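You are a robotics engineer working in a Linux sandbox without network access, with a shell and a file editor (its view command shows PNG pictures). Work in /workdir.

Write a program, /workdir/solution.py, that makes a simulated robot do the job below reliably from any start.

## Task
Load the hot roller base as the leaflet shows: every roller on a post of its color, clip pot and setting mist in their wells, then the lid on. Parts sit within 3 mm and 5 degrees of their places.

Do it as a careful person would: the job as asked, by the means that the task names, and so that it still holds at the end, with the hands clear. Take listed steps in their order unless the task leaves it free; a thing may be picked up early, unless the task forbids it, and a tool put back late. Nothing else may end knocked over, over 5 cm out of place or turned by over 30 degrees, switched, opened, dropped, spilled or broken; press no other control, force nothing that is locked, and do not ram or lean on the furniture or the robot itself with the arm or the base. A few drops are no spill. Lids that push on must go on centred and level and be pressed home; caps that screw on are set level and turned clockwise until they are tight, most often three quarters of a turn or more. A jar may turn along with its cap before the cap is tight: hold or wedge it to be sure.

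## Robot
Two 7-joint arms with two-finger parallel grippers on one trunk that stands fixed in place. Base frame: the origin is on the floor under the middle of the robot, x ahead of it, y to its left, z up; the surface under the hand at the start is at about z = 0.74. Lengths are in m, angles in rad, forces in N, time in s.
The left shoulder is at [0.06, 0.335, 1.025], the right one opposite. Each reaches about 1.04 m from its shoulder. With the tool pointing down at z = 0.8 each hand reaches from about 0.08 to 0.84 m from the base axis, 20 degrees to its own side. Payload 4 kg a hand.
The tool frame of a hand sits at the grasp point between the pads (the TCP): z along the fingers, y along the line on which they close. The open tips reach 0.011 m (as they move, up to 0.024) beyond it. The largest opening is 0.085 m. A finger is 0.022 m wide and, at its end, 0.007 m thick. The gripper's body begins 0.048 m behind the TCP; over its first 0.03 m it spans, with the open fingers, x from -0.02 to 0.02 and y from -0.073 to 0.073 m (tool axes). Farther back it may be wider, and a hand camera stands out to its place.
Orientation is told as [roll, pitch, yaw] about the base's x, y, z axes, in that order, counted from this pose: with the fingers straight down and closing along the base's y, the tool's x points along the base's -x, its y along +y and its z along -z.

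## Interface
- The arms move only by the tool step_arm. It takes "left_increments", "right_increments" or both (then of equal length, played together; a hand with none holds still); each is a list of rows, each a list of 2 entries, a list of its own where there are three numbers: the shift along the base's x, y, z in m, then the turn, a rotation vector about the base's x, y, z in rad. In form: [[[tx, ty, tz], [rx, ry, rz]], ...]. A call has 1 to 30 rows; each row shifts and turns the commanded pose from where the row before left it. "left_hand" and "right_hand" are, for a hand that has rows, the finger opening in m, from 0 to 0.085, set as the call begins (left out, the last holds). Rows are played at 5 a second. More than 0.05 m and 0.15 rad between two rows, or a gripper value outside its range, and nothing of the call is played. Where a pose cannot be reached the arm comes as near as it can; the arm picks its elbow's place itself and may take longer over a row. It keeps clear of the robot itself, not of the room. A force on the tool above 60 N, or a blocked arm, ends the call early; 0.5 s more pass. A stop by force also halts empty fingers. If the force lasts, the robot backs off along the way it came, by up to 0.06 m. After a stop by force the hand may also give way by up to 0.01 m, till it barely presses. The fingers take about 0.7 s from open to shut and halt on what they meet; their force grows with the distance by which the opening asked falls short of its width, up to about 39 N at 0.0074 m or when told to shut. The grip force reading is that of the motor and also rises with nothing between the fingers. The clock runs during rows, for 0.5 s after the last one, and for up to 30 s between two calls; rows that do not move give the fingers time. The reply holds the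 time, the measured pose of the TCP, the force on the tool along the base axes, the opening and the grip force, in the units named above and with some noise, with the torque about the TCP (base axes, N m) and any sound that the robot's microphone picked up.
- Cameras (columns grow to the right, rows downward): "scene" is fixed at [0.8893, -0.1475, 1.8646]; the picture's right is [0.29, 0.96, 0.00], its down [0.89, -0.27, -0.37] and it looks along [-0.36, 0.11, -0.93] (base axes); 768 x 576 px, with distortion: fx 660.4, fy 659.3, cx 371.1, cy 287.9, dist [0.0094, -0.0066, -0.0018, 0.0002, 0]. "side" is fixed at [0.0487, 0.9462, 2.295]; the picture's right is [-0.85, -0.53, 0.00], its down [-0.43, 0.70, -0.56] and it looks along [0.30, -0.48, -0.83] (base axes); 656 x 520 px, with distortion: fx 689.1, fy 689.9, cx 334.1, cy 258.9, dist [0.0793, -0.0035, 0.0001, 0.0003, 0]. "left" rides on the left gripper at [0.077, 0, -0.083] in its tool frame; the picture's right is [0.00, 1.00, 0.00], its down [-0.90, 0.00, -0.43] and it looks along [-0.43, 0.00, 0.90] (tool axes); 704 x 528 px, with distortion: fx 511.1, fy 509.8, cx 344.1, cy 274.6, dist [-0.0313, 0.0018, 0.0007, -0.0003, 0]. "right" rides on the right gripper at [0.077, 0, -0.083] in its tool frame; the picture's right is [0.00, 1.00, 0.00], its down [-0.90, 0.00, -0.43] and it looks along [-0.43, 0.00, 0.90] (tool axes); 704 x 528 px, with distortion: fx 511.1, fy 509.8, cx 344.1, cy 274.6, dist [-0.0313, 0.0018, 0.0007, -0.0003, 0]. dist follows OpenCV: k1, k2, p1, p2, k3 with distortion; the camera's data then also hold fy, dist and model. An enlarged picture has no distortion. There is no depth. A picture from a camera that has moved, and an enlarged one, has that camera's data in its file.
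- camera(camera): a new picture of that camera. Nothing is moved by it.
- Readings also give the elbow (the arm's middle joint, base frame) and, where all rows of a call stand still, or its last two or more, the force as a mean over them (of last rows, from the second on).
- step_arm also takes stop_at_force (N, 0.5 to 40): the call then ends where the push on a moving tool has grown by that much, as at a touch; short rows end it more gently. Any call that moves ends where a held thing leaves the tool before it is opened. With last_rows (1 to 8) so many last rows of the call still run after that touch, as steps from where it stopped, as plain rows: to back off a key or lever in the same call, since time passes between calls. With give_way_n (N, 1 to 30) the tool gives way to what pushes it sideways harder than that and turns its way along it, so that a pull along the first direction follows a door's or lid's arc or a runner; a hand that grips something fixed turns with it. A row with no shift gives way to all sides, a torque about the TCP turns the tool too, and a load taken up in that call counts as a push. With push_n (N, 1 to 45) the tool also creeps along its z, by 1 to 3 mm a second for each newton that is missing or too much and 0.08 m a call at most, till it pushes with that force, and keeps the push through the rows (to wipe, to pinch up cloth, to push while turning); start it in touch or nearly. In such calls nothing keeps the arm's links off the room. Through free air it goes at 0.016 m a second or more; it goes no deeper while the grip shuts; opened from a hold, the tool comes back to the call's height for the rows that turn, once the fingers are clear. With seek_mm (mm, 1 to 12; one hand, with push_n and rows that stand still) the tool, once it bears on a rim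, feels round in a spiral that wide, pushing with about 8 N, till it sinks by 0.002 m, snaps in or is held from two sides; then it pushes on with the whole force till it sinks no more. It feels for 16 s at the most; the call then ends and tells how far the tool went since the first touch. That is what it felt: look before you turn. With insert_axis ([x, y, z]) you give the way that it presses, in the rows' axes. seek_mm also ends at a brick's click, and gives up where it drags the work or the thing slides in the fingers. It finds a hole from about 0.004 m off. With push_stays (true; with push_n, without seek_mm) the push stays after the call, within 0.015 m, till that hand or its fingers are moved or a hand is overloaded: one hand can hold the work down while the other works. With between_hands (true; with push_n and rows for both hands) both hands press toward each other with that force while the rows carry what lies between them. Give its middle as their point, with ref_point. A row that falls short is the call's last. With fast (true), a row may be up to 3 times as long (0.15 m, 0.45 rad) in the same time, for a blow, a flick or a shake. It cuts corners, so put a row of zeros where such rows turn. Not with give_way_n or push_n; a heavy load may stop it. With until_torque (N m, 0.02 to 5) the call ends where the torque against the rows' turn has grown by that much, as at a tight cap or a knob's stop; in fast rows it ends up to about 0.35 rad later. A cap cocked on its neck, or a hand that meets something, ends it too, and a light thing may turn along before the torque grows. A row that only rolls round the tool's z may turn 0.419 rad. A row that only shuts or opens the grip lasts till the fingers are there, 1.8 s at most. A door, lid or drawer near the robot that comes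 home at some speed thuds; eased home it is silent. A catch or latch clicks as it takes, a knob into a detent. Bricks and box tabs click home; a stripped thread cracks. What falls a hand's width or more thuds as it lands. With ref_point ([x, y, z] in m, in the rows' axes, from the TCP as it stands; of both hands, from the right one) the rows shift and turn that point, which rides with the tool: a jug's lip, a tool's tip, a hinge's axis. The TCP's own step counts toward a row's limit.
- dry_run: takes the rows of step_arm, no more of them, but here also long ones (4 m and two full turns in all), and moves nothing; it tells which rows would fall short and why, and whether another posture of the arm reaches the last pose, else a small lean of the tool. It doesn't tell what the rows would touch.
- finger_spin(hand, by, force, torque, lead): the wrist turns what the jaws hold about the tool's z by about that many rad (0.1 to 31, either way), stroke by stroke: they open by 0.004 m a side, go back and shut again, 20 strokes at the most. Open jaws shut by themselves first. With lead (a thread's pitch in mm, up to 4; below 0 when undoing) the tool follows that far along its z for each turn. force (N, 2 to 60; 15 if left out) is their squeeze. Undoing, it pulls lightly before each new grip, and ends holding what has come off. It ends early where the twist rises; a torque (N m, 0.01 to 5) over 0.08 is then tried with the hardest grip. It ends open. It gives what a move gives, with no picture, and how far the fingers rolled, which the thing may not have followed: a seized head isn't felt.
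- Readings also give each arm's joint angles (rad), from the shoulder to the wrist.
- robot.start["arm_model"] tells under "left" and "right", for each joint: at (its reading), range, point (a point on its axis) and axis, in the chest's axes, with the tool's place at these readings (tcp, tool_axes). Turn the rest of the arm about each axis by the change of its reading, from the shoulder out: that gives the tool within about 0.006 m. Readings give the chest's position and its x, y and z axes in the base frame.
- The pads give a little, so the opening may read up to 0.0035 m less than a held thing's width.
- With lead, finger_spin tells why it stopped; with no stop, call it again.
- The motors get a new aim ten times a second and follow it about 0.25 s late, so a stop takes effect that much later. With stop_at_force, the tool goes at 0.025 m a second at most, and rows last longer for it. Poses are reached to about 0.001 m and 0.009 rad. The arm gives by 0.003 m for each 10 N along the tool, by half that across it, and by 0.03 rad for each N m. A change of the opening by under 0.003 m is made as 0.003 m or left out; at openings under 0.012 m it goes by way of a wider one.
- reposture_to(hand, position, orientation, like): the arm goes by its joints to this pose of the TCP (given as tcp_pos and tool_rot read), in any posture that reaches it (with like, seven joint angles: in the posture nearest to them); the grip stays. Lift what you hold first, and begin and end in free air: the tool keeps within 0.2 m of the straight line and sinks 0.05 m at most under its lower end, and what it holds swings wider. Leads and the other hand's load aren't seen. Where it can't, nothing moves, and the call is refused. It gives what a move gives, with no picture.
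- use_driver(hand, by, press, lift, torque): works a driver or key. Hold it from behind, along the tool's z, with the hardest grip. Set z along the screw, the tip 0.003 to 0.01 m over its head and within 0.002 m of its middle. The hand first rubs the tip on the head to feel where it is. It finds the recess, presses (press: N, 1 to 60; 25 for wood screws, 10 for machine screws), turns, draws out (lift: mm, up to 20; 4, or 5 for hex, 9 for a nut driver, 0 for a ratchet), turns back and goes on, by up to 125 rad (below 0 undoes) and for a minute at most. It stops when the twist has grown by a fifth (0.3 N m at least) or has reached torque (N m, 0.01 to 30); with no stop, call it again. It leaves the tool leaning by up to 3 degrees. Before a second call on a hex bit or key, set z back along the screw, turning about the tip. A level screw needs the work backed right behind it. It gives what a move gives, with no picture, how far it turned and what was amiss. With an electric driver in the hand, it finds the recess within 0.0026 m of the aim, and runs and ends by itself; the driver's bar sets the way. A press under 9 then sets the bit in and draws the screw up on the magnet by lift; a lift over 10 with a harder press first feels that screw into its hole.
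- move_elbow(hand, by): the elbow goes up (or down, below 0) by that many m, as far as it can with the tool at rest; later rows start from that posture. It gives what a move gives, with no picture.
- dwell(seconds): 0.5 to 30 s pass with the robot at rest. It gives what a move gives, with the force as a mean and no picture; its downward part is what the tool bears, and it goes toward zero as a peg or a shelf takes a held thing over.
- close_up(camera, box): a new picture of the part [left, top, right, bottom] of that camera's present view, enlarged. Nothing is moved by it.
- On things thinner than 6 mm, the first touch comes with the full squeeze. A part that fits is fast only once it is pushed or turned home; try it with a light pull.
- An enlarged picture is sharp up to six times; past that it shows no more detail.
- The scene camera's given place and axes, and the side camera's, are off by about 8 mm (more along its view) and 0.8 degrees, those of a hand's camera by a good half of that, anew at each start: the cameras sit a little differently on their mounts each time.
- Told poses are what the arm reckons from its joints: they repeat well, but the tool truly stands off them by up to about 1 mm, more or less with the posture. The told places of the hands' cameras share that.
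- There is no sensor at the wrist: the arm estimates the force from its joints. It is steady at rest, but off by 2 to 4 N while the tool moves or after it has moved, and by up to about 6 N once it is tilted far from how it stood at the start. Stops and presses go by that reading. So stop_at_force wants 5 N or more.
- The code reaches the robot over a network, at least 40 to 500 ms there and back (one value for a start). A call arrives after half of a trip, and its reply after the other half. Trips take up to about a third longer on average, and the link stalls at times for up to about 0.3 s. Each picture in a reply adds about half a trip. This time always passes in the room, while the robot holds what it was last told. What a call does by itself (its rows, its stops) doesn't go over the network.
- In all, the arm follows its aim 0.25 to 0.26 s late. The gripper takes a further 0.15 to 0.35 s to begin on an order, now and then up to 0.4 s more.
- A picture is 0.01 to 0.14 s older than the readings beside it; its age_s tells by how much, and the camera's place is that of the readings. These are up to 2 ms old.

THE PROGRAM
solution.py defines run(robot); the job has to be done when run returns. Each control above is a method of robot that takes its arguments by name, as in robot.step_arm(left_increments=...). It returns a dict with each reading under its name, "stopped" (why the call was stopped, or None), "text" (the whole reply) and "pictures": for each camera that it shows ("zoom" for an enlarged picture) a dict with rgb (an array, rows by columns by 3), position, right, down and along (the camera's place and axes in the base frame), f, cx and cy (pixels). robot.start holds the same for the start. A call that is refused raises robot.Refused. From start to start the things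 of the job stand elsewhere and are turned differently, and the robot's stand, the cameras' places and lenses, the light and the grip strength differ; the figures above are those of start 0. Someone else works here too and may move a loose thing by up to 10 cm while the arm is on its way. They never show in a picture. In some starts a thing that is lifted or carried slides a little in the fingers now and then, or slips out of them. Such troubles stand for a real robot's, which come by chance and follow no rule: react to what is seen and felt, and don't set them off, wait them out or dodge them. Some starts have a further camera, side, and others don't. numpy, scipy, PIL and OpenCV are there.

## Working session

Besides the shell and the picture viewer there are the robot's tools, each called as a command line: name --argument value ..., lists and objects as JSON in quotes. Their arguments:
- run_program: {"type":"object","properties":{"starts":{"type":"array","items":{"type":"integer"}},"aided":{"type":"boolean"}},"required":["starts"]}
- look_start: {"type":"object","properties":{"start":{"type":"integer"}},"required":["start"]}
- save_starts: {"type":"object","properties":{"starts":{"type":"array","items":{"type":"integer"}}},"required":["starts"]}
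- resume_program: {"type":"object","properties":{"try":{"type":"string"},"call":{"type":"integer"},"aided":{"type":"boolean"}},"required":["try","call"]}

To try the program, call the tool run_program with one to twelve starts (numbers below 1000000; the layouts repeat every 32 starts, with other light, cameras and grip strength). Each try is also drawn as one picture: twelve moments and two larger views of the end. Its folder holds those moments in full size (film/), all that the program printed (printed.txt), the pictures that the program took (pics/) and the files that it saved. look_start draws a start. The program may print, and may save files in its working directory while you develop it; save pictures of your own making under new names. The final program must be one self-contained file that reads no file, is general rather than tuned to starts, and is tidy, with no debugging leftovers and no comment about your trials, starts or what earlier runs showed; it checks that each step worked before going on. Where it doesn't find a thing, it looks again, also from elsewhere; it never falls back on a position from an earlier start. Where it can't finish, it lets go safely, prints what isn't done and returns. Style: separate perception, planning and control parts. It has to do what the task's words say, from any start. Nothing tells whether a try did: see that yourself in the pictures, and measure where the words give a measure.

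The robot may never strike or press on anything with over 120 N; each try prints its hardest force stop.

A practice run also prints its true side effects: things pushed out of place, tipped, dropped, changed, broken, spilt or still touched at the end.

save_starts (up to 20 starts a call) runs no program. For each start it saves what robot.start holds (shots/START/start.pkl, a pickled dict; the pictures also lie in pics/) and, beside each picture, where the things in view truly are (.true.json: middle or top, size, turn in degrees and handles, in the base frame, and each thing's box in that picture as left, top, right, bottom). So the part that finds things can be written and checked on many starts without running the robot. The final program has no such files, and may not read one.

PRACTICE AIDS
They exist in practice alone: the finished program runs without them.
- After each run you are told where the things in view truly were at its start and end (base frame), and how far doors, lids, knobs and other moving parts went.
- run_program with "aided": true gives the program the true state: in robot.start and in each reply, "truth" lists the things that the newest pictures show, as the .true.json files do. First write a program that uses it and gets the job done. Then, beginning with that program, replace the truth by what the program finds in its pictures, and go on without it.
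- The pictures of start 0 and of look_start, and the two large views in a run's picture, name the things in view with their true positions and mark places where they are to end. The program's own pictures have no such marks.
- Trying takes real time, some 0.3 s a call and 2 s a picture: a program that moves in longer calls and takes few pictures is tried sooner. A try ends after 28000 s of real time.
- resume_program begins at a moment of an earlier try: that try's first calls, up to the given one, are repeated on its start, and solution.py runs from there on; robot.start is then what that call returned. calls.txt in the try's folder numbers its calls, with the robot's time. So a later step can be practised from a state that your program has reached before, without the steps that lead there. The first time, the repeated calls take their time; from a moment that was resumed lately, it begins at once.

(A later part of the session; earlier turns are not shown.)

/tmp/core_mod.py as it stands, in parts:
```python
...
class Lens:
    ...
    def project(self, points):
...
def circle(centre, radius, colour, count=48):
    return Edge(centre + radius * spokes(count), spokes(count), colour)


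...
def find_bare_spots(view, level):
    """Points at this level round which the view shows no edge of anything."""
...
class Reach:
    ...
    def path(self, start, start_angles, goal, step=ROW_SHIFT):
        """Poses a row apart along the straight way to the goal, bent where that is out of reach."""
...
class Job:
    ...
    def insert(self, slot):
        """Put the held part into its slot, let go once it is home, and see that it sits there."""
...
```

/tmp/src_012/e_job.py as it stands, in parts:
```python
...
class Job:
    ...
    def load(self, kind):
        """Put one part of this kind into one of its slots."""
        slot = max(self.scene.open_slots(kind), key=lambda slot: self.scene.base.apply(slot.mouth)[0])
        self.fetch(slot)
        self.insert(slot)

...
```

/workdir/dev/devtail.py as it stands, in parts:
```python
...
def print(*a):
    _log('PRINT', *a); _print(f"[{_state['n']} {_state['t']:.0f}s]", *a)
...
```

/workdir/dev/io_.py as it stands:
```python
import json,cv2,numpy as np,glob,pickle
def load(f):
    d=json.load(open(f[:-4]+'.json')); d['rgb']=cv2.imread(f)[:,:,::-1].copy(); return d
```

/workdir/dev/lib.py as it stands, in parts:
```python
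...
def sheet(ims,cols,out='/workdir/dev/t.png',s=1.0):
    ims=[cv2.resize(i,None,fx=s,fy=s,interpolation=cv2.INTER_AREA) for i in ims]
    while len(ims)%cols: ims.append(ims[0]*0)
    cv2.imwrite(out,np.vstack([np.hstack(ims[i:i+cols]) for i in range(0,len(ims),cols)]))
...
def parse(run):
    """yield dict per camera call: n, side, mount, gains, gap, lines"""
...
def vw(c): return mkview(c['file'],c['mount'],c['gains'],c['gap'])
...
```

```bash
cd /workdir; python3 - <<'E'
import sys; sys.path.insert(0,'dev')
from lib import *
st=pickle.load(open('shots/0/start.pkl','rb'))
for side in ('left','right'):
    m=st['arm_model'][side]; print(side,{k:(np.round(v,2).tolist()) for k,v in m.items() if k in('range','at','axis')})
    P=np.array(m['point']); print(np.linalg.norm(np.diff(P,axis=0),axis=1).round(3))
ims=[]
for run,k in (('013_start33',3),('013_start35',2),('013_start38',3),('013_start41',2),('013_start43',1),('013_start32',1)):
    P=parse(run); cs=[c for c in P.values() if any(l.startswith('choose_spots') for l in c['lines'])]
    for c in cs[::max(1,len(cs)//k)][:k]:
        v=vw(c); im=np.clip(v.rgb[:,:,::-1],0,255).astype(np.uint8).copy()
        for u in v.project(find_bare_spots(v,0.744)): cv2.circle(im,tuple(int(x) for x in u),4,(0,255,0),-1)
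        ims.append(im)
sheet(ims[:12],4,s=0.6)
E
```

```text
left {'at': [0.03, 0.2, -0.42, 1.54, 0.08, 1.42, 2.69], 'range': [[-3.05, 3.05], [-2.2, 2.2], [-3.05, 3.05], [0.03, 2.53], [-3.05, 3.05], [-2.04, 2.04], [-3.05, 3.05]], 'axis': [[0.0, 0.0, -1.0], [0.03, 1.0, 0.0], [0.2, -0.0, 0.98], [0.42, 0.9, -0.08], [0.89, -0.43, -0.14], [0.43, 0.9, 0.0], [0.0, -0.0, -1.0]]}
[0.129 0.21  0.211 0.209 0.106 0.167]
right {'at': [0.06, 0.6, -0.67, 1.22, 0.36, 1.44, 2.45], 'range': [[-3.05, 3.05], [-2.2, 2.2], [-3.05, 3.05], [0.03, 2.53], [-3.05, 3.05], [-2.04, 2.04], [-3.05, 3.05]], 'axis': [[0.0, 0.0, 1.0], [-0.06, 1.0, 0.0], [-0.56, -0.03, -0.83], [-0.56, 0.75, 0.35], [-0.76, -0.63, 0.13], [-0.64, 0.77, 0.0], [-0.0, -0.0, 1.0]]}
[0.129 0.21  0.21  0.209 0.106 0.167]
```

View /workdir/dev/t.png

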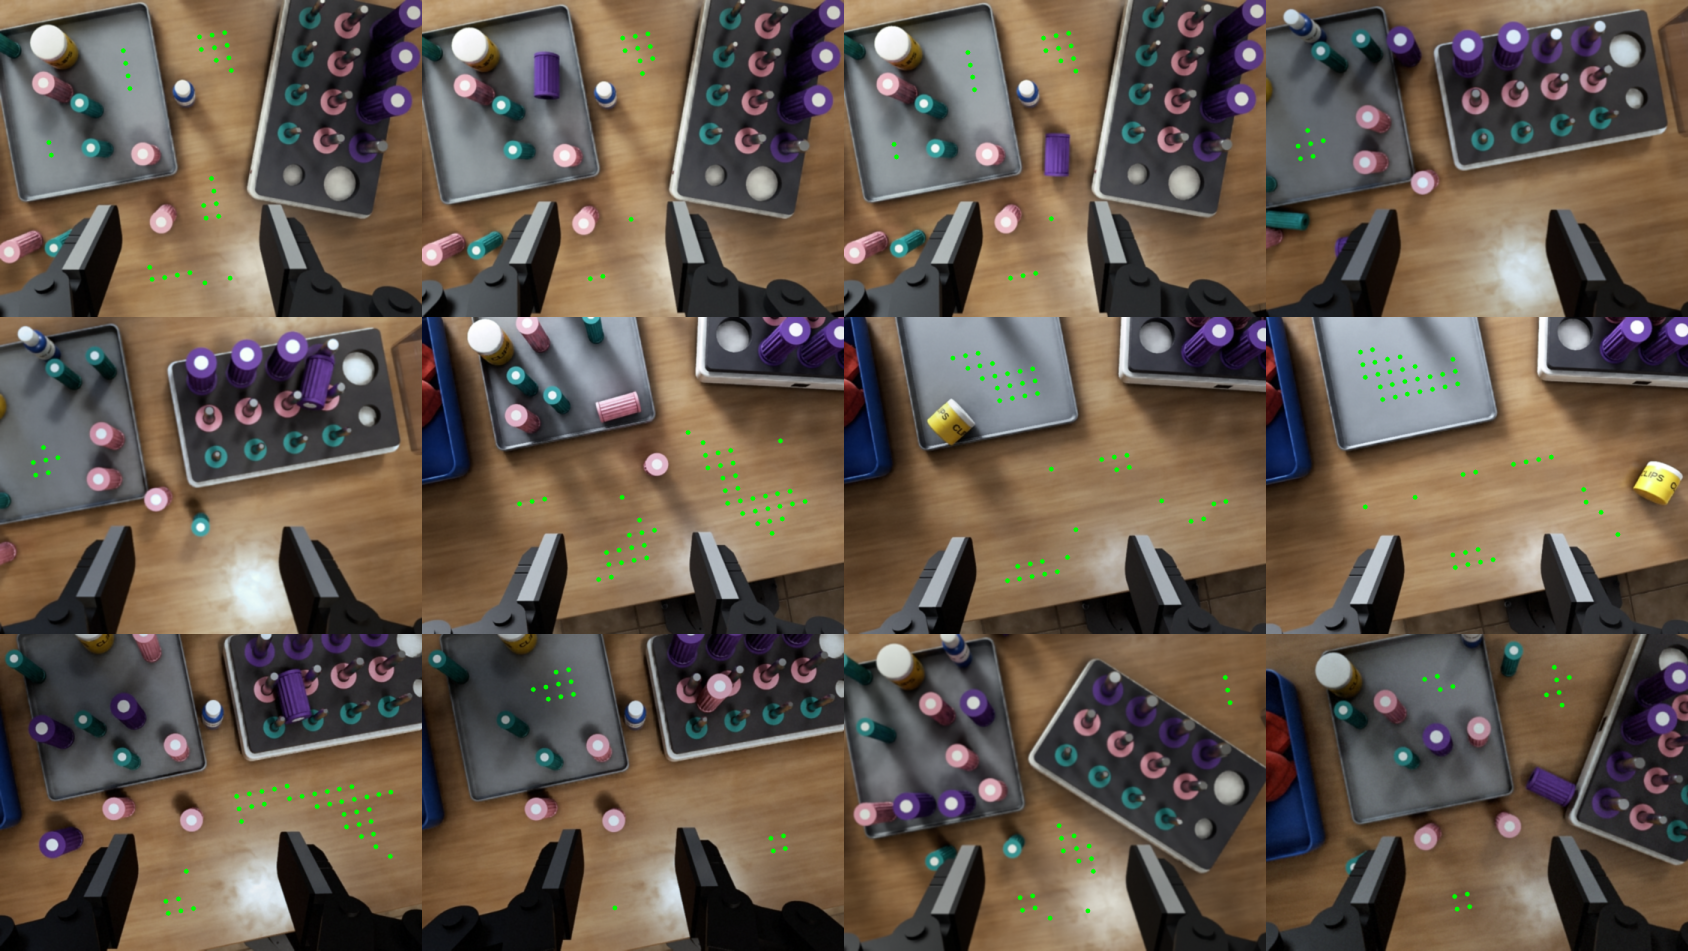

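```bash
cd /workdir; ls; wc -l src/*.py dev/*.py; cat build.sh; cat src/a_*.py
```

```text
build.sh
dev
pics
runs
shots
solution.py
src
start0
   299 src/a_model.py
   770 src/b_perception.py
   388 src/c_planning.py
   151 src/d_control.py
   558 src/e_job.py
    36 dev/ba.py
    18 dev/cam0.py
    27 dev/cols.py
    87 dev/devtail.py
    22 dev/drophook.py
     8 dev/ed.py
    48 dev/fitbase.py
    18 dev/h1.py
    12 dev/h2.py
    18 dev/h3.py
    21 dev/h4.py
    22 dev/h5.py
    17 dev/h6.py
     3 dev/io_.py
    53 dev/lib.py
    25 dev/meas.py
    43 dev/mini.py
    11 dev/mont.py
    20 dev/p1.py
    25 dev/panel.py
    18 dev/prof.py
    32 dev/r1.py
    17 dev/rect.py
    17 dev/rect2.py
    13 dev/s1.py
    36 dev/s2.py
    31 dev/s3.py
    10 dev/show.py
    23 dev/t1.py
    14 dev/t2.py
    21 dev/t3.py
    45 dev/t4.py
    16 dev/t5.py
    17 dev/t6.py
    13 dev/t7.py
    24 dev/t8.py
    11 dev/tile.py
    24 dev/z.py
  3082 total
#!/bin/bash
cd /workdir
case "$1" in
  dev) cat src/[a-e]_*.py dev/devtail.py > solution.py;;
  "") cat src/[a-e]_*.py > solution.py;;
  *) cat src/[a-e]_*.py dev/devtail.py dev/$1hook.py > solution.py;;
esac
python3 -c "import ast,sys; ast.parse(open('solution.py').read()); print(len(open('solution.py').readlines()),'lines')"
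python3 -m pyflakes solution.py 2>/dev/null
"""Load a hot roller base as its leaflet shows.

The order is the leaflet's: large, medium and small rollers, clip pot, setting mist, lid.
The file has five parts: the model of the set and of the hand, perception, planning,
control, and the job that ties them together. Lengths are in m, angles in rad.
"""
from dataclasses import dataclass, field, replace
from functools import lru_cache
from itertools import product

import cv2
import numpy as np
from scipy.optimize import least_squares
from scipy.spatial.transform import Rotation

# ======================================================================================
# Model: geometry, the parts of the set, the hand
# ======================================================================================

UP = np.array([0.0, 0.0, 1.0])
deg = np.radians


def unit(vector):
    return vector / np.maximum(np.linalg.norm(vector, axis=-1, keepdims=True), 1e-12)


def wrap(angle, middle=0.0, period=2 * np.pi):
    """The equivalent angle that lies nearest to middle."""
    return (angle - middle + period / 2) % period - period / 2 + middle


def turn(rotation_vector):
    return Rotation.from_rotvec(rotation_vector).as_matrix()


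def spokes(count):
    """Level unit vectors, evenly spread round the z axis."""
    angle = np.arange(count) * 2 * np.pi / count
    return np.c_[np.cos(angle), np.sin(angle), np.zeros(count)]


def column(radius, low, high):
    """Points round the ends of an upright cylinder."""
    return np.vstack([radius * spokes(16) + UP * z for z in (low, high)])


def block(half, low, high):
    """The corners of an upright box."""
    return np.array([[x * half[0], y * half[1], z] for x in (1, -1) for y in (1, -1) for z in (low, high)])


def frames_along(axes):
    """For each direction, axes that have it as their z, with y level."""
    y = unit(np.cross(UP, axes) + [0, 1e-9, 0])
    return np.stack([np.cross(y, axes), y, axes], -1)


class Pose:
    """A frame: its origin p and its axes, the columns of R."""

    def __init__(self, p, R=None):
        self.p = np.array(p, float)
        self.R = np.eye(3) if R is None else np.array(R, float)

    @classmethod
    def level(cls, p, yaw):
        return cls(p, turn(UP * yaw))

    @classmethod
    def along(cls, p, axis):
        return cls(p, frames_along(axis))

    def __matmul__(self, other):
        return Pose(self.apply(other.p), self.R @ other.R)

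    def inverse(self):
        return Pose(-self.p @ self.R, self.R.T)

    def apply(self, points):
        return np.asarray(points, float) @ self.R.T + self.p

    def local(self, points):
        return (np.asarray(points, float) - self.p) @ self.R

    def shifted(self, shift):
        return Pose(self.p + shift, self.R)

    def at_height(self, z):
        return Pose([self.p[0], self.p[1], z], self.R)

    def angle_to(self, other):
        return Rotation.from_matrix(self.R.T @ other.R).magnitude()

    @property
    def axis(self):
        return self.R[:, 2]

    @property
    def yaw(self):
        return np.arctan2(self.R[1, 0], self.R[0, 0])

    @property
    def lean(self):
        return np.arccos(np.clip(self.R[2, 2], -1, 1))


@dataclass(frozen=True, eq=False)
class Kind:
    """A round part. Its frame sits in the middle of its top, z pointing up its axis."""
    name: str
    colour: str
    radius: float
    height: float
    mark: float         # radius of the white dot or cap on top
    cap: float          # height of that cap; 0 for a printed dot
    grip: float         # how far under the top the hand takes it
    post: float         # radius of the post that it goes on; 0 for a well
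    bands: tuple = ()   # (from, to, radius, colour) down the axis, unless it is a plain roller

    @property
    def sections(self):
        return self.bands or ((0.0, self.height, self.radius, self.colour),)


LARGE = Kind("large roller", "purple", 0.0185, 0.062, 0.0085, 0.0, 0.008, 0.009)
MEDIUM = Kind("medium roller", "pink", 0.0155, 0.062, 0.0071, 0.0, 0.008, 0.007)
SMALL = Kind("small roller", "teal", 0.0125, 0.062, 0.00575, 0.0, 0.008, 0.005)
POT = Kind("clip pot", "yellow", 0.025, 0.048, 0.0245, 0.006, 0.004, 0.0,
           ((0.0, 0.007, 0.0245, "white"), (0.009, 0.042, 0.025, "yellow")))
MIST = Kind("setting mist", "blue", 0.015, 0.072, 0.0099, 0.0165, 0.020, 0.0,
            ((0.0, 0.017, 0.010, "white"), (0.018, 0.0255, 0.0147, "blue"),
             (0.0255, 0.048, 0.015, "white"), (0.048, 0.071, 0.0147, "blue")))
CAP_ROUNDING = 0.002
KINDS = (LARGE, MEDIUM, SMALL, POT, MIST)

# The base's frame sits in the middle of its dark deck, x pointing toward the wells.
TABLE_GUESS = 0.74
TRAY_FLOOR = 0.004
DECK_HEIGHT = 0.046
DECK_STEP = 0.012
DECK_HALF = np.array([0.150, 0.085])
BASE_HALF = np.array([0.158, 0.093])
POST_HEIGHT = 0.048
RING_MARGIN = 0.003
WELL_MARGIN = 0.001

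# The lid's frame sits in the middle of its handle's top, x along the handle.
LID_HEIGHT = 0.108
LID_HALF = np.array([0.1555, 0.0905])
LID_WALL = 0.0028
LID_SHOULDER = 0.030
HANDLE_HALF = np.array([0.0278, 0.0068])
HANDLE_HEIGHT = 0.0224
LID_ON_BASE = Pose([0, 0, LID_HEIGHT - DECK_STEP])


@dataclass(frozen=True, eq=False)
class Slot:
    """A post or a well of the base."""
    kind: Kind
    x: float
    y: float

    @property
    def mouth(self):
        return np.array([self.x, self.y, 0.0])

    @property
    def entry(self):
        """Height over the deck at which a part's foot first meets the slot."""
        return POST_HEIGHT if self.kind.post else 0.0

    @property
    def seat(self):
        """Where the top of a seated part is."""
        return self.mouth + UP * (self.kind.height - (0.0 if self.kind.post else DECK_STEP))


SLOTS = tuple(Slot(kind, x, y) for kind, y in ((LARGE, 0.055), (MEDIUM, 0.0), (SMALL, -0.055))
              for x in (-0.112, -0.056, 0.0, 0.056)) + (Slot(POT, 0.1128, 0.0342), Slot(MIST, 0.1128, -0.0358))


@dataclass(eq=False)
class Thing:
    """A loose round part, with how far off the camera was that told its pose."""
    kind: Kind
    pose: Pose
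    distance: float = 1.0

    @property
    def upright(self):
        return self.pose.lean < deg(12)

    @property
    def middle(self):
        return self.pose.apply(-UP * self.kind.height / 2)


@dataclass
class Load:
    """What a hand carries: a round part, or the lid if it is of no kind."""
    kind: Kind
    hold: Pose      # in the tool's frame
    origin: Pose    # where it was taken from

    def hull(self, tool):
        """Points round it, when the tool is at this pose."""
        if self.kind is None:
            return (tool @ self.hold).apply(block(LID_HALF, -LID_HEIGHT, -HANDLE_HEIGHT))
        return (tool @ self.hold).apply(column(self.kind.radius, -self.kind.height, 0))


@dataclass
class Scene:
    """What is known of the table."""
    base: Pose = None
    lid: Pose = None
    filled: set = field(default_factory=set)
    things: list = field(default_factory=list)
    clutter: np.ndarray = field(default_factory=lambda: np.zeros((0, 4)))
    back: float = np.inf    # how far ahead the set is laid out; the leaflet stands behind it

    @property
    def table(self):
        return TABLE_GUESS if self.base is None else self.base.p[2] - DECK_HEIGHT

    def loose(self, kind):
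        return [thing for thing in self.things if thing.kind is kind]

    def open_slots(self, kind):
        return [slot for slot in SLOTS if slot.kind is kind and slot not in self.filled]

    def missing(self, kind):
        return len(self.open_slots(kind)) > len(self.loose(kind))

    def strays(self):
        """Loose parts that lie on their side or head, or have got onto the base."""
        return [thing for thing in self.things if not thing.upright or self.on_base(thing.middle)]

    def on_base(self, point, margin=0.0):
        return np.all(np.abs(self.base.local(point)[:2]) < BASE_HALF + margin)

    def floor(self, point):
        """How high the surface under a point may be."""
        return self.base.p[2] if self.on_base(point) else self.table + TRAY_FLOOR

    def base_columns(self):
        """Posts and seated parts as rows of x, y, top, radius."""
        rows = []
        for slot in SLOTS:
            if slot in self.filled:
                rows.append([*self.base.apply(slot.seat), slot.kind.radius])
            elif slot.kind.post:
                rows.append([*self.base.apply(slot.mouth + UP * POST_HEIGHT), slot.kind.post])
        return np.array(rows)

    def loose_columns(self, without=None):
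        """Loose parts as rows of x, y, top, radius; one that lies takes several rows."""
        rows = []
        for thing in self.things:
            kind = thing.kind
            if thing is without:
                continue
            if thing.upright:
                rows.append([*thing.pose.p, kind.radius])
                continue
            for depth in np.linspace(0.003, kind.height - 0.003, 5):
                rows.append([*(thing.pose.apply(-UP * depth) + UP * kind.radius), kind.radius])
        return np.array(rows).reshape(-1, 4)


FULL_OPENING = 0.085
CAMERA_IN_TOOL = Pose([0.077, 0.0, -0.083], Rotation.from_euler("YZ", deg([-25.5, 90])).as_matrix())
FINGERS_DOWN = np.diag([1.0, -1.0, -1.0])


def tool_axes(heading, tilt, roll=0.0):
    """Tool axes with the camera toward heading and the fingers leaning that way by tilt."""
    return Rotation.from_euler("ZXY", [heading, roll, -tilt]).as_matrix() @ FINGERS_DOWN


def tool_angles(axes):
    heading, roll, pitch = Rotation.from_matrix(axes @ FINGERS_DOWN).as_euler("ZXY")
    return np.array([heading, -pitch, roll])


def finger_reach(opening):
    """How far the finger tips stand beyond the grasp point."""
    return np.interp(opening, [0, 0.025, 0.04, 0.06, 0.085], [0.024, 0.023, 0.0215, 0.018, 0.011])


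def finger_slabs(opening):
    """One finger as slabs: (half width in x, inner y, outer y, z) from its tip back."""
    y, z = opening / 2, finger_reach(opening)
    return np.array([[0.011, y, y + 0.007, z], [0.011, y, y + 0.008, z - 0.006],
                     [0.012, y, y + 0.0135, z - 0.008], [0.0135, y, y + 0.016, z - 0.030],
                     [0.0135, y, y + 0.028, z - 0.040], [0.019, y, y + 0.033, z - 0.050],
                     [0.020, 0.01, 0.058 + 0.35 * y, -0.070]])
```

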